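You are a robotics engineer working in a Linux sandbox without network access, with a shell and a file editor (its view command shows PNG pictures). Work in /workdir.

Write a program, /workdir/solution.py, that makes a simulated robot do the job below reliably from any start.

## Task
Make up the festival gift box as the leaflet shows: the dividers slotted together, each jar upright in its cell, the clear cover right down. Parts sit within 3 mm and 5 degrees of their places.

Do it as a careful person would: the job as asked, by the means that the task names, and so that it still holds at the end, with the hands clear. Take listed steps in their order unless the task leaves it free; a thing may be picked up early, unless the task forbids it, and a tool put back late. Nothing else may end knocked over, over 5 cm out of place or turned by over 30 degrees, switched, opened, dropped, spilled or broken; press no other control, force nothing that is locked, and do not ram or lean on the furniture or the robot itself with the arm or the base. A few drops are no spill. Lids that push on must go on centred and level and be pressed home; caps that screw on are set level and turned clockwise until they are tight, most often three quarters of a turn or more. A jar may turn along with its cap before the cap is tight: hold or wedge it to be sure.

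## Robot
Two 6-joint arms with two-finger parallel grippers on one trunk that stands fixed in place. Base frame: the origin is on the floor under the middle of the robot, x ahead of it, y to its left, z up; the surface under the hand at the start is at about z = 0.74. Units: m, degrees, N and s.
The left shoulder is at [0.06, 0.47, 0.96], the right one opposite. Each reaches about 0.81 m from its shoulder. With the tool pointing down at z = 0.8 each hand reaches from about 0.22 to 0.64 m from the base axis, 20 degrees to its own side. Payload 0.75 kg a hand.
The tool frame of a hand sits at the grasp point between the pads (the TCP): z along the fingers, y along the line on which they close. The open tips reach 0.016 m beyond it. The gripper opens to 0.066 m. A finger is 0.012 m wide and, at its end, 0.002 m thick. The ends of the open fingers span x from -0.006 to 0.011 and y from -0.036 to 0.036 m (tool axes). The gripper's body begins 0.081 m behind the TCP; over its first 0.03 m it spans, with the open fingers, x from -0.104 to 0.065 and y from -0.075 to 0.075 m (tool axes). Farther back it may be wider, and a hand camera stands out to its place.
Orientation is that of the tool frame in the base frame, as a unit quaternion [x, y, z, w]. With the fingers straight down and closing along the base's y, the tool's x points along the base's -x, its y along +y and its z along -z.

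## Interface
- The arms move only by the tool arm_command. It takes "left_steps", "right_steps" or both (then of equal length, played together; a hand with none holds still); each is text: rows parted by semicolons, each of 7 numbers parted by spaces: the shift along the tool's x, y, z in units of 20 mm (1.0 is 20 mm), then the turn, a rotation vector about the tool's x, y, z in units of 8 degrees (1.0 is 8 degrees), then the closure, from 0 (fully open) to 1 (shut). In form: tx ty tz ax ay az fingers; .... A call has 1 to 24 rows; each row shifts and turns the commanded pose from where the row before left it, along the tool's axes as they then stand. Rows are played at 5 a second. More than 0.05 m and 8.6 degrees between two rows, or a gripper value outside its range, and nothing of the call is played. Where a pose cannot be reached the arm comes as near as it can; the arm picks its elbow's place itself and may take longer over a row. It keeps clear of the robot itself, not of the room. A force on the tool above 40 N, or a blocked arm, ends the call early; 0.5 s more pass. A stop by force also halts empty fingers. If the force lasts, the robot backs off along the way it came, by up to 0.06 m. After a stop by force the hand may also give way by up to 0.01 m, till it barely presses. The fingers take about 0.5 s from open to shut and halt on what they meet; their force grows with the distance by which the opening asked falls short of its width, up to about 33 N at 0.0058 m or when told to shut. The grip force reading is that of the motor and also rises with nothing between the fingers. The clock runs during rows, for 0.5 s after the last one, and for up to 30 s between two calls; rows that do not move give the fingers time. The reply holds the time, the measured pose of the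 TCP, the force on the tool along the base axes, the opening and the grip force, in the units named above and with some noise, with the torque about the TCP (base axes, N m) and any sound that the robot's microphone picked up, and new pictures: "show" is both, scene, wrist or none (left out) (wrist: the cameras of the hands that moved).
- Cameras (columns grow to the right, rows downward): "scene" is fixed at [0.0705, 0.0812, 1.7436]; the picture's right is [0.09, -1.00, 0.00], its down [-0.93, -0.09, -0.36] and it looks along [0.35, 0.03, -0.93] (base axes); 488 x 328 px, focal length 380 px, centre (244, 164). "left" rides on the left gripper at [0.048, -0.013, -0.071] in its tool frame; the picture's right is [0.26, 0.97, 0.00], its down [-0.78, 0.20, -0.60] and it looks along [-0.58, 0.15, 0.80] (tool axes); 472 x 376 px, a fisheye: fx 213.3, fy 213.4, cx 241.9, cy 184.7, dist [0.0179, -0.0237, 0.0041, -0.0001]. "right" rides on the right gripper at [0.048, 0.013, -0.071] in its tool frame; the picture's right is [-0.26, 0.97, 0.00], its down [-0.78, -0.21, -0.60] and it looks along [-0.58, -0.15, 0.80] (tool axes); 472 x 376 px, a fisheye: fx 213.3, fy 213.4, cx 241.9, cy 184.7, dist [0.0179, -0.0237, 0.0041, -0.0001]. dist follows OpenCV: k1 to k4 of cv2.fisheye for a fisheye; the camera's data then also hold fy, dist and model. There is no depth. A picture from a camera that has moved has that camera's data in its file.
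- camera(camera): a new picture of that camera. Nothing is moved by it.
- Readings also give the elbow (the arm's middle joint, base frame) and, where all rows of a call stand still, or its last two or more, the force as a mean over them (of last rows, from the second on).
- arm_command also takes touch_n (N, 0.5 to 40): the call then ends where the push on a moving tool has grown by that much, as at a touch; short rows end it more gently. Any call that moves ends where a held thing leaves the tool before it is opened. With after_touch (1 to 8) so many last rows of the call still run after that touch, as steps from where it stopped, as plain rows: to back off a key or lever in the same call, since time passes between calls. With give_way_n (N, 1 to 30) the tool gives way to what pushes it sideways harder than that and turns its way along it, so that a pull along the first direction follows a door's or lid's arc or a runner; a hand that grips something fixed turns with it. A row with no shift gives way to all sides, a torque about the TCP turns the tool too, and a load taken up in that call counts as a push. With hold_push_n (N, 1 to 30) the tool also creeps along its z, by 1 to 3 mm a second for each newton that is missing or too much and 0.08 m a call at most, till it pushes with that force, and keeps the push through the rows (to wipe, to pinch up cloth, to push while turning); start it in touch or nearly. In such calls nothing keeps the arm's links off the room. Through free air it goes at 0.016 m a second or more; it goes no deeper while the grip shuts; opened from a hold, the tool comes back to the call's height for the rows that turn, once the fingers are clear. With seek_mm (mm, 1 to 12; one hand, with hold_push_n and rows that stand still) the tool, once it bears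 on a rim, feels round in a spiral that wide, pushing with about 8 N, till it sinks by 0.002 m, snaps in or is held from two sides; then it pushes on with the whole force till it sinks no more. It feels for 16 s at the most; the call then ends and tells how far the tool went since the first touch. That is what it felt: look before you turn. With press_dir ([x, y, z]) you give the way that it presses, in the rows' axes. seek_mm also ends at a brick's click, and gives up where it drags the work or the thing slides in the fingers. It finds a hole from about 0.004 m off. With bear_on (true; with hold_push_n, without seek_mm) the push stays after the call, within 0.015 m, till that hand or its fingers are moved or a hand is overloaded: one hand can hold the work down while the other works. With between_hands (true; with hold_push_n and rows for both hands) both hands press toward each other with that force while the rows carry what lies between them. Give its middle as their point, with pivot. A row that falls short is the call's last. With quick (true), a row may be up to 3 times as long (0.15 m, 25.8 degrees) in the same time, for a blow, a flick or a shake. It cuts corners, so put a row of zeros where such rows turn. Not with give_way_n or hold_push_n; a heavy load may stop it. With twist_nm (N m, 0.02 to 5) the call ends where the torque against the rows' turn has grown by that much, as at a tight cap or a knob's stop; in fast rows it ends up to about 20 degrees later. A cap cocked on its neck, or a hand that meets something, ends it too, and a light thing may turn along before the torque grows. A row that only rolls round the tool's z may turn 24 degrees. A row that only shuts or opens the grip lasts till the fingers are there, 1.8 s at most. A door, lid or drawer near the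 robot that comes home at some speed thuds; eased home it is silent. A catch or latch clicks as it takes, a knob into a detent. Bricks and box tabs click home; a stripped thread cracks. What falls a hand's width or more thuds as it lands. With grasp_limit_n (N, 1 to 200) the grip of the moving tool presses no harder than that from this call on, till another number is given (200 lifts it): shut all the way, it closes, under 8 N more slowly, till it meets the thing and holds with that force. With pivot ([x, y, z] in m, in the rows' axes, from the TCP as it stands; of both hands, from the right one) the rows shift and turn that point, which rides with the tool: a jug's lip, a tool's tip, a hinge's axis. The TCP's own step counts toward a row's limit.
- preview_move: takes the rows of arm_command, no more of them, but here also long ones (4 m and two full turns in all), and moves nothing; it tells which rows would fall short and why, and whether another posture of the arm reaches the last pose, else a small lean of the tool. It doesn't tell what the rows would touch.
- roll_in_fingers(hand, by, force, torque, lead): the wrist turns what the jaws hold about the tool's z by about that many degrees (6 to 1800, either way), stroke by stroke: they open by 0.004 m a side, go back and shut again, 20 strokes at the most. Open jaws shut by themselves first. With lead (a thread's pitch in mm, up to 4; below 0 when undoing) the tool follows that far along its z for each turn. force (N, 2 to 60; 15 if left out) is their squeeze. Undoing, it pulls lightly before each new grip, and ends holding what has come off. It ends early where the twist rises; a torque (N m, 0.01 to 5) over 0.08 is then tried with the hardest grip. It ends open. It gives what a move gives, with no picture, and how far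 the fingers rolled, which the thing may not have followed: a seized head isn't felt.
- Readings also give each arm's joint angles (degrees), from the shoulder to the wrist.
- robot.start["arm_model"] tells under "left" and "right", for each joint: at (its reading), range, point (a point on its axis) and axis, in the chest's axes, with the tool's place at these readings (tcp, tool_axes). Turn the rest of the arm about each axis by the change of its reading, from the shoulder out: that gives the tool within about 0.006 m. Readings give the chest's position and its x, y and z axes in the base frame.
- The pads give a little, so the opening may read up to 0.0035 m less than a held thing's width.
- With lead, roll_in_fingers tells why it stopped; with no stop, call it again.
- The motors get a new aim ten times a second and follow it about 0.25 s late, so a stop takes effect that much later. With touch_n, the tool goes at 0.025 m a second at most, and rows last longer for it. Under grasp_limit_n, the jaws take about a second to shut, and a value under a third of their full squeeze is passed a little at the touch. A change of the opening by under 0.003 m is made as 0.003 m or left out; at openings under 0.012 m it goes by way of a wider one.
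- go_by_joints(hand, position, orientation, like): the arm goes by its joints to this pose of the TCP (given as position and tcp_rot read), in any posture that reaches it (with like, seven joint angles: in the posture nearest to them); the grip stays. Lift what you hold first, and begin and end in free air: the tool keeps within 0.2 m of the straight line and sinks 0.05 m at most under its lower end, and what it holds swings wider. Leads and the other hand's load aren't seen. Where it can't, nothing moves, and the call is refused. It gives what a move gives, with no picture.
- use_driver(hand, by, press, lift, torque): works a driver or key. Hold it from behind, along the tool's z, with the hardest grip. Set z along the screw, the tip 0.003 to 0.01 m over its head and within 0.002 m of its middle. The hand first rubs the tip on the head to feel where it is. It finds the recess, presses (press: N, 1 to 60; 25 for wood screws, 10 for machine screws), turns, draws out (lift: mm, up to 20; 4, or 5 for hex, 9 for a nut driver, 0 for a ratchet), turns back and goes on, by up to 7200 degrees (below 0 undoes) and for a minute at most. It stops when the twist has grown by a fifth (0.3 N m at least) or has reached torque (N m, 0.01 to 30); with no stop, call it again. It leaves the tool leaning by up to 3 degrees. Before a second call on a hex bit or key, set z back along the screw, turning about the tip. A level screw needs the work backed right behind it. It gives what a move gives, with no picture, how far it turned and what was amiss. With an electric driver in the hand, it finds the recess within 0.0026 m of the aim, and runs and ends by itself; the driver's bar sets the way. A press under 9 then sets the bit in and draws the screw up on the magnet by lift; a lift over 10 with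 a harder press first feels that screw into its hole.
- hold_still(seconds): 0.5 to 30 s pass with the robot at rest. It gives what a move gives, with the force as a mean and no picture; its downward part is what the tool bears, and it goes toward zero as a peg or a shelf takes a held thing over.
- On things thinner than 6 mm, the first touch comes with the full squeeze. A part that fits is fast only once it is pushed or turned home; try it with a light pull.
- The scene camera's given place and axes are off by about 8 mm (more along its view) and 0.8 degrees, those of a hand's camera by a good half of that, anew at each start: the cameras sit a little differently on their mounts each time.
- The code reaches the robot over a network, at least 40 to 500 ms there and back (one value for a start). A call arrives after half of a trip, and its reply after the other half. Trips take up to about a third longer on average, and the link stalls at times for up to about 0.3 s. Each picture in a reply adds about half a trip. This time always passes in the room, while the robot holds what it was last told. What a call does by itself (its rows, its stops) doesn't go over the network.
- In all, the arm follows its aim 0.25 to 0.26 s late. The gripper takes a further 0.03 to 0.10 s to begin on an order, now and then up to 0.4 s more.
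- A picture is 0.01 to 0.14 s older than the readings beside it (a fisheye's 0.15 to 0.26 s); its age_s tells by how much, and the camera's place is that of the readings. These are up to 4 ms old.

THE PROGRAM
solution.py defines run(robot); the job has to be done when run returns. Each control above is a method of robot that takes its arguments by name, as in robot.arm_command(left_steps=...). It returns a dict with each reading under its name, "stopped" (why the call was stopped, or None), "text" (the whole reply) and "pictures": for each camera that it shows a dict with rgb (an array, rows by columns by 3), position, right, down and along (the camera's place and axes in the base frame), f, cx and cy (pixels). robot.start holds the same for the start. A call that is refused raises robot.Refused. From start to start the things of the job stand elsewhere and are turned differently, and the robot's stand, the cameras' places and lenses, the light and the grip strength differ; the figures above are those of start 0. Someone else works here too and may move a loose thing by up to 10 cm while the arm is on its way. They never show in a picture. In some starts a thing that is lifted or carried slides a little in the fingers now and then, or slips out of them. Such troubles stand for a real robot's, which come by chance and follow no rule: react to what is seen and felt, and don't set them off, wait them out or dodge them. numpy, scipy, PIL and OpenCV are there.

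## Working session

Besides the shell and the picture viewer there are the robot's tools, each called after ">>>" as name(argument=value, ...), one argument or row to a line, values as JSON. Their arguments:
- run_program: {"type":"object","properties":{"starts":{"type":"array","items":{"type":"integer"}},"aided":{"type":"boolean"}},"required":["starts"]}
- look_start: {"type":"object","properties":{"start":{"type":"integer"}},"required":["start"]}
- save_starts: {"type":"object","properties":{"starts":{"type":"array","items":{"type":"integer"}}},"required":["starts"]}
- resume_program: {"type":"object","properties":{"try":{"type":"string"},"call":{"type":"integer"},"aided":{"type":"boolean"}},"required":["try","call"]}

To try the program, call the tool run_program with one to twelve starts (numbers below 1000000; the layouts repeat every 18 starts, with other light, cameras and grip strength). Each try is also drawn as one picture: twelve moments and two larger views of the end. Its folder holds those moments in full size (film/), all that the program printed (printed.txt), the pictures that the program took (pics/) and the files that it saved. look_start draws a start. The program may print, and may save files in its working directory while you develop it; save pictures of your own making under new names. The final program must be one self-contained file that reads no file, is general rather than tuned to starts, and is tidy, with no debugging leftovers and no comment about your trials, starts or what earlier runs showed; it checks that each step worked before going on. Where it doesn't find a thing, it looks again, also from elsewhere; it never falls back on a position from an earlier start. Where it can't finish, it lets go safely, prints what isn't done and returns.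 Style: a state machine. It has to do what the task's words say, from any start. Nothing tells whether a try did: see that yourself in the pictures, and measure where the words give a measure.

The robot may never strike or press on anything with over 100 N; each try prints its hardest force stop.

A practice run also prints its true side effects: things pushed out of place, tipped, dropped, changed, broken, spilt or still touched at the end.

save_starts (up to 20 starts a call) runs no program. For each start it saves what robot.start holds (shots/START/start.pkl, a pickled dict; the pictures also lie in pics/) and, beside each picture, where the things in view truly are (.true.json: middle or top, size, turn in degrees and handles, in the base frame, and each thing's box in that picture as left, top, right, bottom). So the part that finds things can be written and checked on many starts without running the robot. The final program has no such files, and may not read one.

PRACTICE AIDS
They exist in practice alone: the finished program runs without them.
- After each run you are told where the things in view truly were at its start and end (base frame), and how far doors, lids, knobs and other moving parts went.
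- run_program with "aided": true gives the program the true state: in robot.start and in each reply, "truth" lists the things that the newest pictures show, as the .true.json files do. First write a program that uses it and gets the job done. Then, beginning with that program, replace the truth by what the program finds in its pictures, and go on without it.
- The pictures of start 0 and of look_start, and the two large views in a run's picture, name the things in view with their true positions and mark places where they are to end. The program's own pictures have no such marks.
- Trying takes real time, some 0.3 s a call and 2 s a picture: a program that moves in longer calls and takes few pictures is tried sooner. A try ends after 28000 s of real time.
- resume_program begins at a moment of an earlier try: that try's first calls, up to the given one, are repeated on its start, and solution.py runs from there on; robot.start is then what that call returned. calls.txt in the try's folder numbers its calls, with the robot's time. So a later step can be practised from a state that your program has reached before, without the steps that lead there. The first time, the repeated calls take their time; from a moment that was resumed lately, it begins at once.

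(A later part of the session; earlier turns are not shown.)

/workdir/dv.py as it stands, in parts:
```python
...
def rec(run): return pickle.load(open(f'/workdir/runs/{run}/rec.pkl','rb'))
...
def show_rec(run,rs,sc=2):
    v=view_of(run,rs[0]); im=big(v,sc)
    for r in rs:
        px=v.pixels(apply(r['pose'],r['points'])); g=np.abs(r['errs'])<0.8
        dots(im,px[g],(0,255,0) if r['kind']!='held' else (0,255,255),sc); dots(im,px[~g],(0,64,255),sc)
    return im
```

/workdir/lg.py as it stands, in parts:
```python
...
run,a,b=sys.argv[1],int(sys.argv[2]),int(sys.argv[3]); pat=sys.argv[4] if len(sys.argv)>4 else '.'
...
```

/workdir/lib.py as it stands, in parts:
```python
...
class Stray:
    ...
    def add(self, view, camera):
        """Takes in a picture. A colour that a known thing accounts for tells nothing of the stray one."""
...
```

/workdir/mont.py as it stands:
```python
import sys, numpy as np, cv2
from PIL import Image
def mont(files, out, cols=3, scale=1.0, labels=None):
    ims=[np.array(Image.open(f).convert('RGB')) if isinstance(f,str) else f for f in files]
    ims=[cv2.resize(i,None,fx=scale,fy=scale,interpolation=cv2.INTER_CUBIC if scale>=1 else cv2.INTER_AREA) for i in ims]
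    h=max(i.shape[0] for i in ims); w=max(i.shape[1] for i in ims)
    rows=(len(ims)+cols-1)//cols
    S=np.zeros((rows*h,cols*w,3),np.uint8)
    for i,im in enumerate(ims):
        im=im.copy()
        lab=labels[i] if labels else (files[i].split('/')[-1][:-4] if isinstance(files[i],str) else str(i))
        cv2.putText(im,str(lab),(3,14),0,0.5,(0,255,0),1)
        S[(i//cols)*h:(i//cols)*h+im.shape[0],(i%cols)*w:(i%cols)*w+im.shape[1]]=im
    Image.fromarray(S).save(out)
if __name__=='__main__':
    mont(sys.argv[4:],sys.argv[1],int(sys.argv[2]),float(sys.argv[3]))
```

```bash
cd /workdir && sed -n 480,990p src/60_job.py
```

```text
            box = inv(camera_of(view)) @ box
            to_camera = box @ inv(self.box) @ tool
            model = Screened(load.model, self.box_solid(), box) if load.watcher else load.model
            fit = self.fit(view, model, to_camera @ load.held, covariance, 0.4)
            if fit is None and view is views[0]:
                covariance = 9 * covariance
                fit = self.fit(view, model, to_camera @ load.held, covariance, 0.27)
            if fit is not None:
                load.held = inv(to_camera) @ fit.pose
                covariance = np.linalg.inv(np.linalg.inv(covariance) + fit.info)
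            elif view is views[0]:
                note("UNSEEN")
                break
        note("offset", to_six(self.offset()) / np.repeat([MM, DEG], 3), to_six(load.held)[:3] / MM)
        return self.offset()

    def hover(self, offset, within):
        """Brings the load to that offset from its seat, in free air."""
        arm = self.load.arm
        for _ in range(5):
            self.travel(arm, self.goal(offset), within)
            if self.load.watcher:
                self.post(self.load.watcher)
            self.watch()
            if arm.miss(self.goal(offset)) < 1.5 * within + 0.5:
                return
        raise Trouble("the part does not come to its place")

    def nudge(self, *offsets, step=5):
        """A slow move in which the load may touch; returns where it has got to."""
        self.load.arm.move(*map(self.goal, offsets), step=step, free=False)
        self.scene.loosen("box", 1)
        return self.watch()

    def release(self, opening):
        arm = self.load.arm
        arm.grip(opening)
        self.load = None
        self.scene.loosen("box", 1.5)
        arm.rise(45)
        arm.opening = OPEN
        return arm

    def pick_jar(self, load, place, hold):
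        def see(view, place):
            if self.in_box(place[:3, 3]):
                self.see_box(view)
            lids = search_lids(view, camera_of(view), TRAY_FLOOR + JAR_HEIGHT)
            guesses = [place] + [pose(point) for paint, point in lids
                                 if paint == load.model.paint and apart(pose(point), place) < 25]
            lid = self.see_best(view, load.model, guesses, spread(5, 5, 3, 0.7, 0.7, 0.1), 0.3)
            return None if lid is None else flat(*lid[:3, 3], yaw_of(place))

        self.pick(load, place, hold, see, 62, 22, (40, 47))

    def dip(self, far):
        """Brings the near or the far lower corner of the divider into its groove; the far one weaves its way down."""
        def tilted(up, aside):
            if far:
                return by_corners((-1.3 + lead[0], 0, DEPTH - 7), (aside + lead[1], DEPTH + up))
            return by_corners((0.7 + lead[0], lead[1], DEPTH + up), (lead[1], DEPTH + 10 + up))

        side, lead = 1, np.zeros(2)  # mm by which the aim works against the corner's drift, along and aside
        for attempt in range(6):
            if not far or attempt % 2 == 0:
                self.load.arm.reach(self.goal(tilted(3, 0)), within=0.8, step=6, free=not far)
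            way = WEAVE if far else [(-5.5, 0)]
            offset = self.nudge(*(tilted(up, side * aside) for up, aside in way), step=2 if far else 5)
            along, aside, height = shifts(offset, DIVIDER_CORNERS)[int(far)]
            note("dip", int(far), along, aside, height)
            if along > 2.3:
                raise Trouble("the divider has slid out of its groove")
            if height < DEPTH - 3:
                return
            side, drift = np.sign(aside), np.array([max(0, along + (0.8 if far else -0.7)), aside])
            lead = np.clip(lead - 0.5 * drift + [0, self.random.uniform(-0.5, 0.5)], -1.5, 1.5)
        raise Trouble("the divider does not enter its groove")

    def holding(self):
        load = self.load
        return load is not None and load.arm.width > 1 and abs(load.arm.width - load.width) < 1 + 0.1 * load.width

    @staticmethod
    def let_go(arm):
        arm.grip(max(arm.opening, min(arm.width + 12, OPEN)))
        arm.rise(max(5, (TRAVEL_Z - arm.tool()[2, 3]) / MM), free=False)
        arm.opening = OPEN
        arm.unwind()


class Job(Bench):
    """The state machine: each state is a method that returns the next one, or raises Trouble.

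    survey -> pull_box -> next_part, which goes by the leaflet's order and to which each of these returns:
        fetch_divider (or find_divider) -> seat_divider -> check_divider
        fetch_jar -> seat_jar -> set_jar_down, and centre_jar -> set_jar_down
        find_jar -> fetch_fallen -> stand_jar -> find_jar
        inspect
        fetch_cover -> seat_cover -> check_cover
    It ends with finish. Trouble leads to recover (and put_back), too much of it to give_up.
    """

    def survey(self):
        """Finds the box, the board and the jars; the views from several sides calibrate both arms."""
        for arm in self.arms:
            view = arm.view(self.start)
            self.scene.measure_fingers(view)
            self.see_all(view)
        self.search("the box and the board", lambda: len(self.scene.found) == 2)
        for arm, turns in ((self.right, (-30, 25)), (self.left, (40, -40))):
            if arm is self.right:
                self.see_all(self.look(arm, apply(self.scene.where("board"), [0.04, 0, 0.04]), 280, -15))
            elif self.jars:
                self.see_all(self.look(arm, np.mean([point for _, point in self.jars], 0), 260))
            for turn in turns:
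                self.see_all(self.look(arm, self.scene.where("box")[:3, 3], 250, turn))
        self.search("the jars", lambda: len(self.jars) >= 8)
        (x, y), size, angle = cv2.minAreaRect(np.float32([point[:2] / MM for _, point in self.jars]))
        self.tray = rectangle(flat(x * MM, y * MM, 0, angle * DEG), np.array(size) / 2 + TRAY_MARGIN)
        return self.pull_box

    def pull_box(self):
        """Draws the box by a wall to where the hands reach it well."""
        box = self.scene.where("box")
        goal = self.work_place(box)
        note("goal", xyy(goal), self.strain(goal) / DEG, self.strain(box) / DEG)
        options = []
        for side, step, arm in itertools.product(range(4), (0, -1, 1), self.arms):
            turn = flat(0, 0, 0, side * 90 * DEG)
            if tuple(apply(turn, [-1, step, 0])[:2].round()) not in [CELLS[k][1] for k in self.filled]:
                wall = turn @ flat(-WALL_MIDDLE * MM, step * PITCH * MM, RIM * MM, 90 * DEG)
                wall = inv(box) @ arm.facing(box @ wall)
                lean = self.lean_for(arm, [box @ wall, goal @ wall], 0 * UP, 50)
                options.append((lean + (abs(step) + (side > 0)) * 20 * DEG, lean, arm, wall))
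        if self.strain(box) < self.strain(goal) + 5 * DEG or self.pulls >= 5 or not options:
            return self.next_part
        self.pulls += 1
        _, lean, arm, wall = by_cost(options)[0]
        hold = grasp(wall[:3, 3], yaw_of(wall), lean, 15)
        self.pick(Load(arm, None, None, None, None), box, hold, lambda view, _: self.see_box(view), 30, 25, (5, 11))
        held, self.load = self.load.held, None
        arm.move(raised(goal @ inv(held), 1), step=10, free=False)
        arm.grip(30)
        self.scene.put("box", arm.tool() @ held, 10)
        arm.rise(40)
        arm.opening = OPEN
        if self.see_box(self.look(arm, self.scene.where("box")[:3, 3], 220)) is None:
            raise Trouble("the box is not where it was drawn")
        return self.pull_box

    def next_part(self):
        """Chooses what comes next."""
        self.box = self.scene.where("box")
        if len(self.seated) < 4:
            return self.check_divider if self.unchecked else self.fetch_divider
        if self.unchecked or self.covered:
            return self.finish if self.covered else self.check_cover
        if self.filled and self.disturbed and not self.lost():
            return self.inspect
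        if self.astray() is not None:
            return self.centre_jar
        if len(self.filled) < len(CELLS):
            return self.find_jar if self.lost() else self.fetch_jar
        return self.fetch_cover if self.inspected else self.inspect

    def fetch_divider(self):
        """Takes a divider from the rack; on the way down its top edge tells whether its slots are up."""
        slots_up = len(self.seated) < 2
        rack = next((k for k, kind in self.racked.items() if kind in (None, slots_up)), None)
        if rack is None:
            return self.find_divider
        self.racked[rack] = self.racked.pop(rack)  # If this one fails, the others come first.
        board = self.scene.where("board")
        load, place, hold = self.divider_load(board @ rack_place(rack))
        on_board, load.rack = inv(board) @ place, rack

        def see(view, _):
            board = self.see_board(view)
            if board is not None and self.racked[rack] is None:
                gold, broken = top_edge(view, inv(camera_of(view)) @ board @ on_board)
                note("edge", gold, broken)
                if gold > 0.3:
                    self.racked[rack] = broken > 0.25
                else:
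                    del self.racked[rack]
            return board @ on_board if board is not None and self.racked.get(rack) == slots_up else None

        self.pick(load, place, hold, see, 20, 200, (1, 4.5))
        del self.racked[rack]
        self.scene.loosen("board", 3)
        load.arm.rise(22, free=False)
        return self.seat_divider

    def find_divider(self):
        """Searches for a divider that is out of its place, and takes it up by its top edge."""
        for point in [self.mishap, beneath(self.scene.where("board")), beneath(self.box)] + SWEEP:
            found = self.spot(point, lambda: [StrayDivider(self.known())])
            if found:
                break
        else:
            self.racked = dict.fromkeys(range(4))
            raise Missing("cannot find a divider")
        finder, middle = found
        note("fallen at", middle[:3, 3] / MM, middle[:3, 2])
        if abs(middle[2, 2]) < np.cos(40 * DEG):
            raise Missing("a divider has fallen flat")
        down = pose(-UP * HEIGHT / 2 * MM)
        along = middle[:3, 0]
        across = unit(np.cross(UP, along))
        upright = pose(middle[:3, 3], np.c_[along, across, np.cross(along, across)])
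        load, place, hold = self.divider_load(upright @ down)

        def see(view, place):
            finder.add(view, camera_of(view))
            _, rating, found = finder.refine(place @ inv(down), spread(3, 2, 1.5, 0, 1, 1))
            note("refined", rating, found[:3, 3] / MM)
            return found @ down if rating > 0.2 else None

        self.pick(load, place, hold, see, 30, 200, (1, 4.5))
        self.scene.loosen("board", 3)
        load.arm.rise(22, free=False)
        return self.seat_divider

    def seat_divider(self):
        """Dips one lower corner into its groove, then the other, and lowers the divider."""
        self.hover(by_corners((0, 0, DEPTH + 35), (0, DEPTH + 35)), 5)
        self.hover(by_corners((0.7, 0, DEPTH + 8), (0, DEPTH + 14)), 1.5)
        self.dip(far=False)
        self.dip(far=True)
        for height in (HEIGHT / 2 + 3, HEIGHT / 2 - 6, 0.5):
            along, aside, _ = self.offset()[:3, 3] / MM
            along, aside = along - np.clip(along + 0.5, -0.4, 1.5), aside - np.clip(aside / 2, -0.5, 0.5)
            highest = shifts(self.nudge(pose(np.array([along, aside, height]) * MM)), DIVIDER_CORNERS)[:, 2].max()
            if highest > DEPTH - 1:
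                raise Trouble("the divider rests on the rim")
            if highest > height + 6:
                break  # It binds in the hand; between open fingers it slides down its grooves.
        self.unchecked = self.load
        self.release(14)
        return self.check_divider

    def check_divider(self):
        """Takes the divider up again unless it is seen to be right down."""
        load = self.unchecked
        self.post(load.watcher)
        for turn in (None, 0, 25, -25):
            view = load.watcher.view() if turn is None else self.look(load.watcher, self.box[:3, 3], 230, turn, 30)
            offset = self.see_divider(view, load)
            note("placed", None if offset is None else shifts(offset, DIVIDER_CORNERS).ravel())
            if offset is not None and shifts(offset, DIVIDER_CORNERS)[:, 2].max() < 4:
                self.seated.append(load.number)
                self.unchecked = None
                return self.next_part
            if offset is not None and turn is not None:
                break
        else:
            self.unchecked, self.mishap = None, beneath(self.box)
            return self.find_divider
        self.post(load.watcher)
        load, place, hold = self.divider_load(self.box @ load.seat @ offset)
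        in_box = inv(self.box) @ place
        self.pick(load, place, hold, lambda view, _: None if self.see_box(view) is None else self.box @ in_box,
                  20, 200, (1, 4.5))
        raise Trouble("the divider was not right down")

    def fetch_jar(self):
        """Takes the nearest jar of the paint that the next cell wants."""
        number = next(k for k in range(len(CELLS)) if k not in self.filled)
        paint = CELLS[number][0]
        seat = self.box @ lid_seat(number)
        point = min((jar[1] for jar in self.jars if jar[0] == paint), key=lambda point: apart(pose(point), seat))
        self.shunned = [point]
        self.pick_jar(*self.jar_load(number, point, lambda arm, _: arm.azimuth(point) + np.arange(-90, 91, 10) * DEG))
        self.shunned = []
        self.forget_jar(point)
        self.load.arm.rise(15, free=False)
        return self.seat_jar

    def seat_jar(self):
        """Brings the jar over its cell and a little way in."""
        self.hover(pose(UP * (JAR_HEIGHT + 14) * MM), 5)
        self.hover(pose(UP * (DEPTH + 6) * MM), 1.0)
        if self.nudge(pose(UP * (DEPTH - 12) * MM))[2, 3] > (DEPTH - 5) * MM:
            raise Trouble("the jar does not enter its cell")
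        return self.set_jar_down

    def set_jar_down(self):
        """Stands the jar in the middle of its cell, and measures where it is once the fingers are off."""
        load = self.load
        for _ in range(5):
            load.arm.reach(self.goal(pose(UP * 3 * MM)), within=0.9, step=8)
            off = shifts(self.nudge(pose(-UP * 0.7 * MM)), JAR_ENDS)
            if off[0, 2] < 1.3 and np.linalg.norm(off[:, :2], axis=1).max() < 1.4:
                break
        point = (load.seat @ self.offset())[:3, 3]
        lids = self.see_packed(self.release(60).view(), [load.number])
        self.filled[load.number] = lids.get(load.number, point)
        self.inspected = False
        note("placed", (self.filled[load.number] - load.seat[:3, 3]) / MM, load.number in lids)
        return self.next_part

    def centre_jar(self):
        """Takes up a jar that stands off its cell's middle."""
        number = self.astray()
        self.centrings[number] += 1
        point = apply(self.box, self.filled[number])
        self.pick_jar(*self.jar_load(number, point, lambda _, seat: [yaw_of(seat)]))
        del self.filled[number]
        self.load.arm.rise(3, free=False)
        self.watch()
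        return self.set_jar_down

    def inspect(self):
        """Measures all the jars in the box from several sides."""
        seen = {k: [] for k in self.filled}
        point = raised(self.box, JAR_HEIGHT)[:3, 3]
        for count, turn in enumerate((30, -30, 0, 60, -60)):
            if count < 2 or not all(seen.values()):
                for k, lid in self.see_packed(self.look(self.nearer(point), point, 200, turn), seen).items():
                    seen[k].append(lid)
        self.filled = {k: np.mean(lids, 0) for k, lids in seen.items() if lids}
        note("inspect", np.array([(self.filled[k] - lid_seat(k)[:3, 3])[:2] / MM for k in self.filled]).round(1).ravel())
        if len(self.filled) < len(seen):
            raise Trouble("a jar does not stand in its cell")
        self.inspected, self.disturbed = True, False
        return self.next_part

    def find_jar(self):
        """Searches for the jars that are lost; nothing more goes into the box until all are accounted for."""
        middle = beneath(pose(self.tray.mean(0)))
        for turn in (0, 40):
            self.see_all(self.look(self.nearer(middle), middle, 280, turn))
            if not self.lost():
                return self.next_part
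        for point in [self.mishap, beneath(self.box), middle] + SWEEP:
            self.fallen = self.spot(point, lambda: [StrayJar(paint, self.known()) for paint in self.lost()])
            if self.fallen or not self.lost():
                return self.fetch_fallen if self.fallen else self.next_part
        raise Missing(f"cannot find one of the {self.lost()[0]} jars")

    def fetch_fallen(self):
        """Grips a jar that stands or lies anyhow across its upper end, so that the wrist can turn its lid upwards."""
        (finder, place), self.shunned = self.fallen, []
        top, axis = apply(place, UP * JAR_HEIGHT / 2 * MM), place[:3, 2]
        note("fallen at", place[:3, 3] / MM, axis)
        if axis[2] > np.cos(12 * DEG) and top[2] < TABLE_Z + (JAR_HEIGHT + 10) * MM and not self.in_box(top):
            self.jars.append((finder.paint, top))
            return self.next_part
        end, options = UP * (16 if axis[2] > -0.25 else -13) * MM, []
        for arm, turn, slant in itertools.product(self.arms, np.arange(0, 360, 10) * DEG, np.arange(-10, 176, 5) * DEG):
            target = place @ pose(end, hand_down(turn, slant)) @ pose(-PAD - UP * 8 * MM)
            lean = np.arccos(-target[2, 2])
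            if lean < 36 * DEG:
                options.append((max(0, slant - 40 * DEG) + 0.4 * lean + 0.5 * abs(target[2, 1]), arm, target))
        arm, target = self.best_way(options)

        def see(view, place):
            self.see_box(view)
            finder.add(view, camera_of(view))
            _, rating, found = finder.refine(place, spread(5, 5, 5, 0, 0, 0))
            note("refined", rating, found[:3, 3] / MM)
            return pose(found[:3, 3], place[:3, :3]) if rating > 0.2 else None

        self.pick(Load(arm, None, None, None, self.stand_jar), place, inv(place) @ target, see, 56, 30, (40, 50))
        arm.rise(40, free=False)
        return self.stand_jar

    def stand_jar(self):
        """Sets the jar that had fallen down in a free place near the tray's middle, as upright as the wrist allows."""
        load, options = self.load, []
        arm, slant = load.arm, np.arctan2(-load.held[0, 2], -load.held[2, 2])
        rims = np.vstack([CIRCLE * JAR_RADIUS + UP * side * JAR_HEIGHT / 2 for side in (1, -1)]) * MM
        for x in np.arange(self.tray[:, 0].min() + 30 * MM, self.tray[:, 0].max(), 15 * MM):
            for y in np.arange(-0.48, 0.5, 15 * MM):
                spot = flat(x, y, TABLE_Z + (TRAY_FLOOR + 1) * MM)
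                if (self.clearance(apply(spot, (CIRCLE * JAR_RADIUS + UP * 10) * MM)) < 10
                        or any(apart(spot, tried) < 45 for tried in load.tried)):
                    continue
                for turn, most in itertools.product((-70, -45, 0, 45, 70), (35, 48)):
                    target = pose(rotation=hand_down(arm.azimuth((x, y)) + turn * DEG, min(slant, most * DEG)))
                    jar = apply(target @ load.held, rims)
                    target[:3, 3] = spot[:3, 3] - np.r_[jar[:, :2].mean(0), jar[:, 2].min()]
                    cost = max(0, slant - most * DEG) + apart(spot, pose(self.tray.mean(0))) * MM
                    options.append((cost, arm, target))
        _, target = self.best_way(options)
        note("stand", xyy(target), slant / DEG, np.arccos(-target[2, 2]) / DEG)
        load.tried.append(target @ load.held)
        self.make_room(arm, target)
        self.travel(arm, raised(target, 20), 2)
        arm.reach(target, within=1.5, step=8, free=False)
        self.release(58)
        self.mishap = beneath(target)
        return self.find_jar

    def fetch_cover(self):
        """Takes the cover by its bow."""
        self.search("the cover", lambda: self.cover is not None, self.scene.where("board")[:3, 3])
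        turn = flat(0, 0, 0, 45 * DEG)
        arm = self.nearer(self.cover[:3, 3])
        places = [arm.facing(t @ turn, 90 * DEG) for t in (self.cover, self.box @ COVER_SEAT)]
        lean = self.lean_for(arm, places, BOW, 70)
        place, seat = (t @ inv(turn) for t in places)
        self.cover = None

        def see(view, place):
            return self.see(view, Cover(), place, spread(6, 6, 4, 2, 2, 3), 0.45)

        load = Load(arm, Cover(), inv(self.box) @ seat, spread(2, 2, 3, 2, 2, 2), self.seat_cover)
        self.pick(load, place, grasp(BOW, 45 * DEG, lean + 3 * DEG, 19), see, OPEN, 200, (33, 45))
        arm.rise(40, free=False)
        return self.seat_cover

    def seat_cover(self):
        """Lowers the cover over the walls in stages, measuring after each."""
        self.hover(pose(UP * (JAR_HEIGHT + 25) * MM), 5)
        self.hover(pose(UP * (RIM + 4) * MM), 0.9)
        for height in (RIM - 12, 8, -1.5):
            for _ in range(3):
                if shifts(self.nudge(pose(UP * height * MM)), COVER_CORNERS)[:, 2].max() < max(height + 4, 2):
                    break
            else:
                raise Trouble("the cover does not go down")
        self.unchecked = self.load
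        self.release(OPEN)
        return self.check_cover

    def check_cover(self):
        """Has the cover fetched again unless it is seen to be right down."""
        load, cover = self.unchecked, None
        for turn in (None, 35, -35):
            view = load.arm.view() if turn is None else self.look(load.arm, apply(self.box, BOW / 2), 250, turn)
            if self.see_box(view) is None:
                continue
            guesses = [raised(self.box @ load.seat, height) for height in (0, RIM / 2, RIM)]
            cover = self.see_best(view, load.model, guesses, spread(3, 3, 4, 3, 3, 2), 0.45)
            if cover is not None:
                off = shifts(inv(self.box @ load.seat) @ cover, COVER_CORNERS)
                note("placed", off.ravel())
                if off[:, 2].mean() < 2.5 and off[:, 2].max() < 4:
                    self.covered, self.unchecked = True, None
                    return self.next_part
        self.cover, self.unchecked = cover, None
        raise Trouble("the cover is not seen to be right down")

    def finish(self):
        """Takes both hands clear."""
        for arm in self.arms:
            self.park(arm)

    def put_back(self):
        """Sets the load down where it was taken from."""
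        load = self.load
        target = load.origin @ inv(load.held)
        self.make_room(load.arm, target)
        self.travel(load.arm, raised(target, 25), 1.5)
        load.arm.reach(raised(target, 1), within=1.0, step=8, free=False)
        self.release(min(load.width + 15, OPEN))
        if load.rack is not None:
            self.racked[load.rack] = load.number < 2
        self.mishap = beneath(load.origin)
        self.see_all(self.look(load.arm, self.mishap, 260))
        return self.pull_box

    def recover(self):
        """After a setback: goes on with the load if the hand still has it, else lets go and looks about."""
        load, self.disturbed = self.load, True
        if self.holding():
            load.arm.rise(max(10, (TRAVEL_Z - load.arm.tool()[2, 3]) / MM), free=False)
            load.setbacks += 1
            load.arm.unwind()
            return load.state if load.setbacks < 4 else self.put_back
        self.load, arm = None, self.busy
        self.mishap = beneath(arm.tool())
        if len(self.seated) == 4:
            self.jars = []  # Any of them may have been moved.
        self.let_go(arm)
        self.see_all(self.look(arm, self.mishap, 260))
        if load is not None:
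            note("DROPPED")
            for turn in (40, -40):
                self.see_all(self.look(load.arm, self.mishap, 260, turn))
            if load.watcher:
                self.unchecked = load if self.in_box(self.mishap) else None
                return self.check_divider if self.unchecked else self.find_divider
        return self.survey if self.tray is None else self.pull_box

    def give_up(self):
        """Sets down what is held and lets go."""
        if self.holding():
            self.put_back()
        self.let_go(self.busy)
        return self.finish


def run(robot):
    job = Job(robot)
    state, setbacks = job.survey, collections.Counter()  # counted apart for each number of parts that are in place
    while state:
        note("state", state.__name__)
        try:
            state = state()
        except (Trouble, robot.Refused, ValueError) as trouble:
            print("Setback:", trouble)
            note("TROUBLE", str(trouble))
            setbacks[job.progress()] += getattr(trouble, "weight", 1)
            count = setbacks[job.progress()]
            state = job.recover if count < 10 else job.give_up if count < 16 else None
    print("Not done: " + "; ".join(job.undone()) if job.undone() else "The gift box is made up.")
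```

```bash
cd /workdir && cat src/50_scene.py && cat d4.sh && cat lg.py && cat dbg.py | head -80
```

```text
# ---------------------------------------------------------------- what is known of the scene

def camera_of(view, errors=None):
    return view.arm.tool(view.q, errors) @ view.arm.lens(errors)


def reaches_for(view, guess, covariance, size):
    """Shrinking search widths (pixels) for a model of that size (mm) with that uncertainty."""
    sigmas = np.sqrt(np.diag(covariance))
    doubt = (sigmas[:3].max() + 0.5 * size * MM * sigmas[3:].max()) * view.focal[0] / np.linalg.norm(guess[:3, 3])
    return [reach for reach in (30, 24, 18, 12, 8, 5) if reach < 2.5 * doubt] + [4, 3, 2, 2]


class Scene:
    """One Kalman filter for the errors of both arms and the level poses of the landmarks."""

    SLOP = spread(0.6, 0.6, 0.6, 0.2, 0.2, 0.2)

    def __init__(self, arms, landmarks):
        count = len(Arm.ERROR_SIGMAS)
        self.slots = {arm: np.arange(count) + k * count for k, arm in enumerate(arms)}
        self.slots.update({name: np.arange(3) + len(arms) * count + 3 * k for k, name in enumerate(landmarks)})
        self.state = np.zeros(len(arms) * count + 3 * len(landmarks))
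        self.cov = np.diag(np.r_[np.tile(Arm.ERROR_SIGMAS, len(arms)), np.ones(3 * len(landmarks))] ** 2)
        self.found = set()

    def where(self, name, state=None):
        x, y, yaw = (self.state if state is None else state)[self.slots[name]]
        return flat(x, y, TABLE_Z, yaw)

    def put(self, name, place, doubt=15.0):
        """Starts a landmark anew, within about that many mm."""
        slot = self.slots[name]
        self.state[slot] = place[0, 3], place[1, 3], yaw_of(place)
        self.cov[slot], self.cov[:, slot] = 0, 0
        self.found.add(name)
        self.loosen(name, doubt)

    def loosen(self, name, doubt):
        """The landmark may have been nudged by about that many mm."""
        slot = self.slots[name]
        self.cov[slot, slot] += (doubt * MM * np.array([1, 1, 5])) ** 2

    def slopes(self, predict, slots, state):
        back, out = inv(predict(state)), np.zeros((6, len(state)))
        for k in slots:
            out[:, k] = to_six(back @ predict(state + 1e-6 * (np.arange(len(state)) == k))) / 1e-6
        return out

    def absorb(self, arm, predict, slots, fit):
        """The Kalman step for a fit of which predict(state) is the expected pose."""
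        noise = np.linalg.inv(fit.info + 1e-3 * np.eye(6)) + self.SLOP
        state = self.state
        for _ in range(2):
            h = self.slopes(predict, slots, state)
            gain = self.cov @ h.T @ np.linalg.inv(h @ self.cov @ h.T + noise)
            state = self.state + gain @ (to_six(inv(predict(state)) @ fit.pose) + h @ (state - self.state))
        self.state, self.cov = state, self.cov - gain @ h @ self.cov
        self.cov = (self.cov + self.cov.T) / 2
        self.cov[self.slots[arm], self.slots[arm]] += (0.015 * Arm.ERROR_SIGMAS) ** 2 * (np.arange(15) < 6)
        for each in self.slots:
            if isinstance(each, Arm):
                each.errors = self.state[self.slots[each]]

    def fit(self, view, model, predict, slots, size, tries):
        """Fits the model where it is predicted."""
        h = self.slopes(predict, slots, self.state)
        guess, covariance = predict(self.state), h @ self.cov @ h.T + 4 * self.SLOP
        reaches = reaches_for(view, guess, covariance, size)
        fit = best_fit(view, model, guess, covariance, reaches, tries if len(reaches) > 5 else 1)
        note("measure", view, fit)
        return fit

    def measure_fingers(self, view):
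        """Learns the camera's mount from where the fingers show."""
        slot = self.slots[view.arm]

        def predict(state):
            return inv(view.arm.lens(state[slot]))

        fit = self.fit(view, Fingers(view.opening), predict, slot[9:], 30, 3)
        if fit.share > 0.6:
            self.absorb(view.arm, predict, slot[9:], fit)

    def sight(self, view, name, model, finder, least):
        """The landmark's pose in the camera's frame, or None. It is searched for if it fits badly where it was."""
        slots = np.r_[self.slots[view.arm], self.slots[name]]

        def predict(state):
            return inv(camera_of(view, state[self.slots[view.arm]])) @ self.where(name, state)

        def sound(fit, share):
            return fit is not None and fit.share > share and fit.support > 50 and fit.surprise < 40

        fit = self.fit(view, model, predict, slots, 100, 4) if name in self.found else None
        before = self.where(name) if fit else None
        for place in [] if sound(fit, 0.55) else [finder(view, camera_of(view), before), before]:
            if place is None or (place is before and sound(fit, least)):
                continue
            kept = self.state.copy(), self.cov.copy(), set(self.found)
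            self.put(name, place, 5 if place is before else 15)
            other = self.fit(view, model, predict, slots, 100, 4)
            if sound(other, least + 0.1) and (not sound(fit, least) or other.support > 1.2 * fit.support):
                fit = other
            else:
                self.state, self.cov, self.found = kept
        if not sound(fit, least):
            return None
        self.absorb(view.arm, predict, slots, fit)
        return fit.pose
for r in runs/$1_start*; do echo -n $r; grep " dip \| slide \|TROUBLE\| divider \|placed" $r/log.txt | awk '{ if ($3=="dip"||$3=="slide") printf "%s%s(%.1f,%.1f,%.1f) ", substr($3,1,1),$4,$5,$6,$7; else if ($3=="divider") printf "\n  [%s %s]: ",$1,$4; else if ($3=="TROUBLE") printf "TROUBLE(%s %s) ", $7,$8; }'; echo; done
import sys,re
# lg.py run from to [pattern]
run,a,b=sys.argv[1],int(sys.argv[2]),int(sys.argv[3]); pat=sys.argv[4] if len(sys.argv)>4 else '.'
for l in open(f'/workdir/runs/{run}/log.txt'):
    w=l.split()
    if w and w[0].isdigit() and a<=int(w[0])<=b and re.search(pat,l): print(re.sub(r'\[ +','[',re.sub(' +',' ',l.rstrip())).replace(' ]',']')[:135])


import pickle, time, traceback
np.set_printoptions(suppress=True, precision=2, linewidth=200)
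LOG = open('log.txt', 'w'); REC = []; CALLS = [0, 0.0]; LAST = {}
def xyy(t): return np.r_[t[:3,3]/MM,yaw_of(t)/DEG].round(1)
def note(kind, *a):
    if kind == 'matches': a[0].matches = a[1]; a[0].errors = a[1].residuals(a[2], a[0].pose); return
    if len(a) == 2 and isinstance(a[0], View):
        v, f = a
        REC.append(dict(kind=kind, call=v.call, side=v.arm.side, meta=v.meta, white=v.white, q=v.q, errors=v.arm.errors.copy(), camera=camera_of(v), lens=v.arm.lens(),
                        opening=v.opening, pose=f.pose, guess=f.pose @ inv(to_pose(f.six)), share=f.share, info=f.info, points=f.matches.points, errs=f.errors, model=f.model, truth=v.truth))
        a = ('%s %s sh %.2f sup %.0f sur %.1f' % (v.arm.side[0], f.model, f.share, f.support, f.surprise), f.six / np.repeat([MM, DEG], 3), xyy(camera_of(v) @ f.pose))
        if kind == 'see' and f.model.startswith('Lid') and np.linalg.norm(f.pose[:3, 3]) > 0.16: return
    print(CALLS[0], '%.0f' % CALLS[1], kind, *[round(x, 2) if isinstance(x, float) else x for x in a], file=LOG, flush=True)
class Spy:
    def __init__(s, robot): s.r = robot; s.start = robot.start; s.Refused = robot.Refused; LAST['d'] = robot.start
    def __getattr__(s, name):
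        def call(**kw):
            d = getattr(s.r, name)(**kw); CALLS[0] += 1; CALLS[1] = d.get('t', CALLS[1]); LAST['d'] = d
            if 'left_position' in d: LAST['r'] = d
            if d.get('stopped'): note('STOP', d['stopped'], d['text'][:300].replace('\n', ' | '))
            elif any('out of reach' in k for k in d): note('SHORT', [x for x in d['text'].split('\n') if 'out of reach' in x])
            elif name == 'arm_command' and not d['text'].startswith('t:'): note('TEXT', d['text'].split('\nt:')[0][:300])
            return d
        return call
_view, _move, _run, _fit = Arm.view, Arm.move, run, Fit.__init__
def fit_init(s, view, model, *a, **k):
    _fit(s, view, model, *a, **k); model = model.model if isinstance(model, Screened) else model; s.model = type(model).__name__ + (':' + model.paints[0] if isinstance(model, Solid) else ':' + getattr(model, 'paint', ''))
def view(s, reply=None):
    v = _view(s, reply); d = reply or LAST['d']; v.call = 0 if reply else CALLS[0]; v.truth = d.get('truth')
    v.meta = {k: x for k, x in d['pictures'][s.side].items() if k != 'rgb'}
    return v
def move(s, *t, **k):
    a = s.tool(); want = s.joints_for(t[-1], s.q) if np.linalg.norm(t[-1][:3,3]-a[:3,3]) < 0.1 else None; _move(s, *t, **k); b = s.tool(); MOVES[-1].update(want=want, free=k.get('free', True))
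    note('move', s.side[0], '' if k.get('free', True) else 'C', '%.0f' % (np.linalg.norm(t[-1][:3,3]-a[:3,3])/MM), xyy(b)[:3], 'err', (b[:3,3]-t[-1][:3,3])/MM, rotvec(b[:3,:3]@t[-1][:3,:3].T)/DEG, 'F', LAST['r'][s.side+'_ft_force'])
MOVES = []; _play = Arm.play
def play(s, commands, **k):
    m = dict(side=s.side, call=CALLS[0] + 1, q0=s.q.copy(), commands=np.array(commands), band=s.band.copy(), opening=s.opening, width=s.width); MOVES.append(m)
    try: _play(s, commands, **k)
    finally: m.update(q1=s.q.copy(), F=LAST['r'][s.side + '_ft_force'], M=LAST['r'][s.side + '_moment'], t=CALLS[1], stopped=s.stopped, cmd=s.command.copy())
Arm.view, Arm.move, Fit.__init__, Arm.play = view, move, fit_init, play
def run(robot):
    t0 = time.time()
    try:
        _run(Spy(robot))
    except Exception:
        note('CRASH', traceback.format_exc()); print(traceback.format_exc()[-600:])
    print('real %.0f cpu %.0f' % (time.time() - t0, time.process_time()))
    pickle.dump(REC, open('rec.pkl', 'wb')); pickle.dump(MOVES, open('moves.pkl', 'wb'))
```

```bash
cd /workdir && cp final_034.py solution.py && ls runs/035_start1004 runs/035_start1004/pics | head -60; cat pv.py; cat dv.py
```

```text
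runs/035_start1004:
calls.txt
film
film.png
log.txt
moves.pkl
pics
printed.txt
rec.pkl
solution.py

runs/035_start1004/pics:
000_left.json
000_left.png
000_right.json
000_right.png
000_scene.json
000_scene.png
003_left.json
003_left.png
007_left.json
007_left.png
010_right.json
010_right.png
014_right.json
014_right.png
017_right.json
017_right.png
019_left.json
019_left.png
023_left.json
023_left.png
026_left.json
026_left.png
028_left.json
028_left.png
031_left.json
031_left.png
033_left.json
033_left.png
042_left.json
042_left.png
046_right.json
046_right.png
049_right.json
049_right.png
054_right.json
054_right.png
059_right.json
059_right.png
062_right.json
062_right.png
064_right.json
064_right.png
069_right.json
069_right.png
072_right.json
072_right.png
077_right.json
077_right.png
import sys
from dv import *
run,cols,sc=sys.argv[1],int(sys.argv[2]),float(sys.argv[3])
mont([np.array(Image.open(pic_file(run,int(c),'left')).convert('RGB')) for c in sys.argv[4:]],'v/a.png',cols,sc)
from lib import *
import pickle,json,time,glob
from PIL import Image
from mont import mont
np.set_printoptions(suppress=True,precision=2,linewidth=170)
def big(v,sc=2): return cv2.resize(v.rgb.astype(np.uint8),None,fx=sc,fy=sc,interpolation=cv2.INTER_CUBIC)
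def dots(im,px,col,sc=2,r=1):
    for q in (px+0.5)*sc-0.5:
        if np.abs(q).max()<1e4: cv2.circle(im,(int(round(q[0]*16)),int(round(q[1]*16))),int(r*12),col,-1,cv2.LINE_AA,4)
    return im
def show(v,fits,sc=2):
    im=big(v,sc)
    for f in fits if isinstance(fits,(list,tuple)) else [fits]:
        px=v.pixels(apply(f.pose,f.matches.points)); g=np.abs(f.errors)<0.8
        dots(im,px[g],(0,255,0),sc); dots(im,px[~g],(0,128,255),sc)
    return im
def truth(start,name):
    T={}
    for c in ['scene','left','right']:
        for t in json.load(open(f'/workdir/shots/{start%18}/pics/000_{c}.true.json'))['things']:
            if name in t['name']: T[tuple(t['centre'])]=t
    return [T[k] for k in sorted(T)]
class Fake:
    def __init__(s,start): s.start=start
def load(st): return pickle.load(open(f'/workdir/shots/{st}/start.pkl','rb'))
import lib
NOTES=[]
lib.note=lambda *a: NOTES.append(a)
U6=np.repeat([MM,DEG],3)
def xyy(t): return np.r_[t[:3,3]/MM,yaw_of(t)/DEG].round(1)
def tpose(st,name,k=0):
    t=truth(st,name)[k]; return flat(*t['centre'][:2],0.74,t['yaw']*DEG)
def rec(run): return pickle.load(open(f'/workdir/runs/{run}/rec.pkl','rb'))
def pic_file(run,call,side):
    if call==0: return f'/workdir/runs/{run}/pics/000_{side}.png'
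    calls=[int(l.split()[0]) for l in open(f'/workdir/runs/{run}/calls.txt') if 'camera' in l]
    files=sorted((f for f in glob.glob(f'/workdir/runs/{run}/pics/*.png') if '/000_' not in f),key=lambda f:int(f.split('/')[-1].split('_')[0]))
    return files[calls.index(call)]
def view_of(run,r):
    p=dict(r['meta']); p['rgb']=np.array(Image.open(pic_file(run,r['call'],r['side'])).convert('RGB')); return View(p,r['white'])
def show_rec(run,rs,sc=2):
    v=view_of(run,rs[0]); im=big(v,sc)
    for r in rs:
        px=v.pixels(apply(r['pose'],r['points'])); g=np.abs(r['errs'])<0.8
        dots(im,px[g],(0,255,0) if r['kind']!='held' else (0,255,255),sc); dots(im,px[~g],(0,64,255),sc)
    return im
```

```bash
cd /workdir && python3 lg.py 035_start1004 0 90 'measure|TROUBLE|state|edge' | head -70; python3 - <<'E'
from dv import *
R=rec('035_start1004')
rs=[r for r in R if r['model'].startswith('Solid:wood') and r['side']=='right']
print([(r['call'],round(r['share'],2)) for r in rs][:30], rs[0]['white'])
seen=set(); ims=[]
for r in rs:
    if r['call'] in seen or len(ims)>=4 or r['call']<40: continue
    seen.add(r['call']); ims.append(show_rec('035_start1004',[r]))
mont(ims,'v/a.png',2,1)
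E
```

```text
0 0 state survey
0 0 measure l Fingers: sh 0.98 sup 67 sur 0.6 [3.16 -2.27 -1.27 -0.05 0.06 0.03] [453.4 310.3 998.5 179.9]
0 0 measure l Packed: sh 0.75 sup 444 sur 5.6 [13.33 -10.78 -19.19 2.45 0.94 0.5] [474.6 25.4 720.8 -5.5]
0 0 measure r Fingers: sh 0.87 sup 59 sur 1.9 [4.02 -2.93 -5.13 0.35 -0.03 -0.23] [284. -38.7 1054.4 -179.7]
0 0 measure r Packed: sh 0.65 sup 383 sur 6.3 [6.15 17.04 -3.07 0.35 0.66 7.51] [482.2 26.5 736.9 1.3]
0 0 measure r Solid:wood sh 0.32 sup 204 sur 6.0 [-1.35 -3.45 -3.63 1.15 0.56 -0.88] [411.4 -223.5 736.4 3.1]
2 7 measure l Packed: sh 0.68 sup 191 sur 1.7 [-0.07 -1.1 -0.41 0.41 -0.19 0.41] [490.9 9.5 739.6 -2.5]
5 17 measure l Packed: sh 0.85 sup 463 sur 7.3 [4.52 1.41 3.27 0.73 -0.56 0.18] [496.5 11.4 743.3 -2.1]
5 17 measure l Solid:wood sh 0.70 sup 206 sur 3.0 [-0.47 -3.15 -2.58 0.06 -0.2 -0.58] [419.8 -228.2 737.4 3.4]
7 22 measure r Packed: sh 0.80 sup 394 sur 2.7 [0.41 -1.2 3.66 0.92 -0.01 -0.14] [495.6 5.2 743.7 -1.9]
7 22 measure r Solid:wood sh 0.38 sup 122 sur 1.7 [-1.27 -0.19 -0.17 -0.15 0.31 0.37] [415.5 -229.6 739.8 3.5]
7 22 measure r Solid:wood sh 0.39 sup 121 sur 0.5 [-2.37 2.94 -0.09 -0.16 0.19 1.5] [415. -229.6 739.9 3.5]
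7 22 measure r Solid:wood sh 0.39 sup 122 sur 0.5 [-1.56 -0.22 -0.1 -0.15 0.24 0.37] [415.2 -229.6 739.9 3.5]
10 32 measure r Packed: sh 0.86 sup 497 sur 1.3 [0.74 0.18 1.19 0.03 0.46 0.08] [493.9 4.3 741.2 -2.]
10 32 measure r Solid:wood sh 0.81 sup 141 sur 0.7 [-0.35 -0.19 -0.92 -0.06 0.11 0.19] [418.2 -228.7 739.1 3.5]
12 37 measure r Packed: sh 0.84 sup 453 sur 1.2 [0.34 0.76 1.16 -0.09 -0.22 -0.04] [494.7 5.9 741.2 -1.9]
12 37 measure r Solid:wood sh 0.90 sup 38 sur 0.2 [-0.25 0.12 -0.14 0. 0.05 0.16] [418. -228.4 739.9 3.6]
12 37 measure r Solid:wood sh 0.91 sup 38 sur 0.0 [-0.28 -0.1 -0.02 0.02 0.01 0.29] [418. -228.7 740. 3.8]
14 41 measure l Packed: sh 0.71 sup 179 sur 0.5 [-0.2 -0.29 -0.74 -0.1 0.15 0.14] [494.2 4.9 739.3 -1.7]
14 41 measure l Solid:wood sh 0.53 sup 66 sur 1.4 [-0.76 0.75 -1.37 -0.13 -0.12 -0.02] [417.6 -228. 738.6 3.4]
17 53 measure l Packed: sh 0.92 sup 536 sur 4.2 [0.7 0.92 2.53 0.4 -0.43 0.18] [495.5 5.8 742.5 -1.7]
17 53 measure l Solid:wood sh 0.78 sup 84 sur 0.4 [-0. 0.16 -0.83 0.09 -0. -0.05] [418.7 -229.1 739.2 3.3]
19 59 measure l Packed: sh 0.78 sup 489 sur 2.5 [-0.7 -1.12 1.74 0.05 -0.19 0.18] [494.9 2.9 741.7 -1.8]
19 59 measure l Solid:wood sh 0.63 sup 109 sur 0.5 [-0.12 -0.81 -0.12 0.05 -0.07 0.16] [418.8 -230.1 739.9 3.4]
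19 59 state pull_box
21 64 measure l Packed: sh 0.82 sup 334 sur 1.6 [-0.01 0.83 0.67 0.21 -0.35 0.06] [496.1 4.5 740.7 -2.]
23 66 measure l Packed: sh 0.73 sup 233 sur 0.6 [0.11 0.53 0.11 0.18 -0.22 0.01] [496.2 4.2 740.1 -2.]
25 68 measure l Packed: sh 0.68 sup 170 sur 0.6 [0.22 0.32 0.25 0.11 -0.25 -0.04] [496.3 4.1 740.2 -2.1]
32 84 measure l Packed: sh 0.82 sup 401 sur 1.8 [-0.95 -0.42 -1.48 0.18 -0.21 0.07] [339.8 37.4 738.5 0.3]
32 84 state pull_box
32 84 state next_part
32 84 state fetch_divider
35 94 measure r Solid:wood sh 0.44 sup 239 sur 0.5 [-0.72 -0.62 -0.2 0.04 -0.15 -0.21] [417.9 -230.1 739.8 3.]
35 94 measure r Solid:wood sh 0.42 sup 226 sur 0.4 [-2.07 -0.27 -0.35 0.03 -0.22 0.89] [417.9 -230.3 739.7 2.9]
35 94 edge 0.4207108 0.53
37 97 measure r Solid:wood sh 0.48 sup 229 sur 0.2 [0.15 0.13 0.14 -0.1 0.02 0.17] [418.7 -229.2 740.1 3.4]
37 97 measure r Solid:wood sh 0.49 sup 232 sur 0.1 [-1.61 -4. 0.14 -0.08 0.02 -0.56] [418.7 -229.1 740.1 3.4]
41 104 measure r Solid:wood sh 0.34 sup 150 sur 0.4 [-0.24 0.33 -0.01 0.12 -0.1 0.18] [418.3 -229.1 740. 3.4]
41 104 measure r Solid:wood sh 0.37 sup 160 sur 1.5 [2.11 -8.73 -0.23 0.03 -0.02 -4.52] [418.3 -228.4 739.8 3.5]
41 104 measure r Solid:wood sh 0.37 sup 161 sur 0.1 [-0.25 1.02 -0.24 0.04 -0.01 0.24] [418.3 -228.4 739.8 3.5]
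41 104 TROUBLE a thing is not where it was
41 104 state recover
45 114 measure r Packed: sh 0.77 sup 133 sur 0.5 [0.67 0.76 0.49 0.02 -0.07 -0.1] [340.5 38.1 740.5 0.2]
45 114 measure r Solid:wood sh 0.71 sup 441 sur 1.2 [-0.34 -0.46 -0.18 -0. 0.06 0.41] [418.1 -229.9 739.8 3.7]
45 114 state pull_box
45 114 state next_part
45 114 state fetch_divider
47 120 measure r Solid:wood sh 0.49 sup 258 sur 1.4 [0.02 1.37 -0.16 0.01 -0.05 0.22] [418.3 -228.1 739.8 3.6]
47 120 measure r Solid:wood sh 0.50 sup 263 sur 0.0 [0.72 -0.58 -0.12 0.03 -0.04 -0.4] [418.3 -228. 739.9 3.6]
47 120 edge 0.7942593 0.55
49 122 measure r Solid:wood sh 0.39 sup 188 sur 0.2 [-0.08 0.06 -0.19 0.12 -0.04 0.1] [418.1 -229.4 739.8 3.5]
49 122 measure r Solid:wood sh 0.39 sup 189 sur 0.2 [2.94 -1.87 -0.17 0.11 -0.03 -0.45] [418.1 -229.2 739.8 3.5]
49 122 measure r Solid:wood sh 0.39 sup 191 sur 0.1 [-0.14 0.39 -0.15 0.1 -0.03 0.21] [418. -229.1 739.8 3.6]
49 122 TROUBLE a thing is not where it was
49 122 state recover
53 132 measure r Packed: sh 0.78 sup 140 sur 0.4 [0.72 0.48 0.26 0.04 -0.06 -0.13] [340.5 38.1 740.3 0.1]
53 132 measure r Solid:wood sh 0.46 sup 288 sur 0.9 [-0.34 -0.28 -0.92 0.12 -0.16 0.05] [417.8 -229.8 739.1 3.4]
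53 132 measure r Solid:wood sh 0.45 sup 283 sur 0.9 [0.3 0.1 -0.92 0.17 -0.19 -0.58] [417.8 -229.9 739.1 3.4]
53 132 state pull_box
53 132 state next_part
53 132 state fetch_divider
55 139 measure r Solid:wood sh 0.45 sup 245 sur 0.3 [-0.03 0.59 -0.02 0.01 0.01 0.09] [418.1 -228.8 740. 3.5]
55 139 measure r Solid:wood sh 0.46 sup 245 sur 0.0 [0.49 -1.29 -0.01 0.02 0.01 -0.5] [418.1 -228.8 740. 3.5]
55 139 edge 0.86482036 0.01
55 139 TROUBLE a thing is not where it was
55 139 state recover
59 148 measure r Packed: sh 0.72 sup 162 sur 0.4 [0.58 0.43 0.26 0.08 -0.03 -0.17] [340.5 38.4 740.3 0.1]
59 148 measure r Solid:wood sh 0.59 sup 376 sur 0.5 [-0.16 -0.55 -0.15 0.04 0.1 0.2] [418. -229.9 739.9 3.6]
59 148 state pull_box
59 148 state next_part
[(0, 0.32), (7, 0.38), (7, 0.39), (7, 0.39), (10, 0.81), (12, 0.9), (12, 0.91), (35, 0.44), (35, 0.42), (37, 0.48), (37, 0.49), (41, 0.34), (41, 0.37), (41, 0.37), (45, 0.71), (47, 0.49), (47, 0.5), (49, 0.39), (49, 0.39), (49, 0.39), (53, 0.46), (53, 0.45), (55, 0.45), (55, 0.46), (59, 0.59), (61, 0.36), (61, 0.36), (61, 0.36), (65, 0.59), (67, 0.49)] [254.66 235.92 187.43]Exception ignored on flushing sys.stdout:
BrokenPipeError: [Errno 32] Broken pipe
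```

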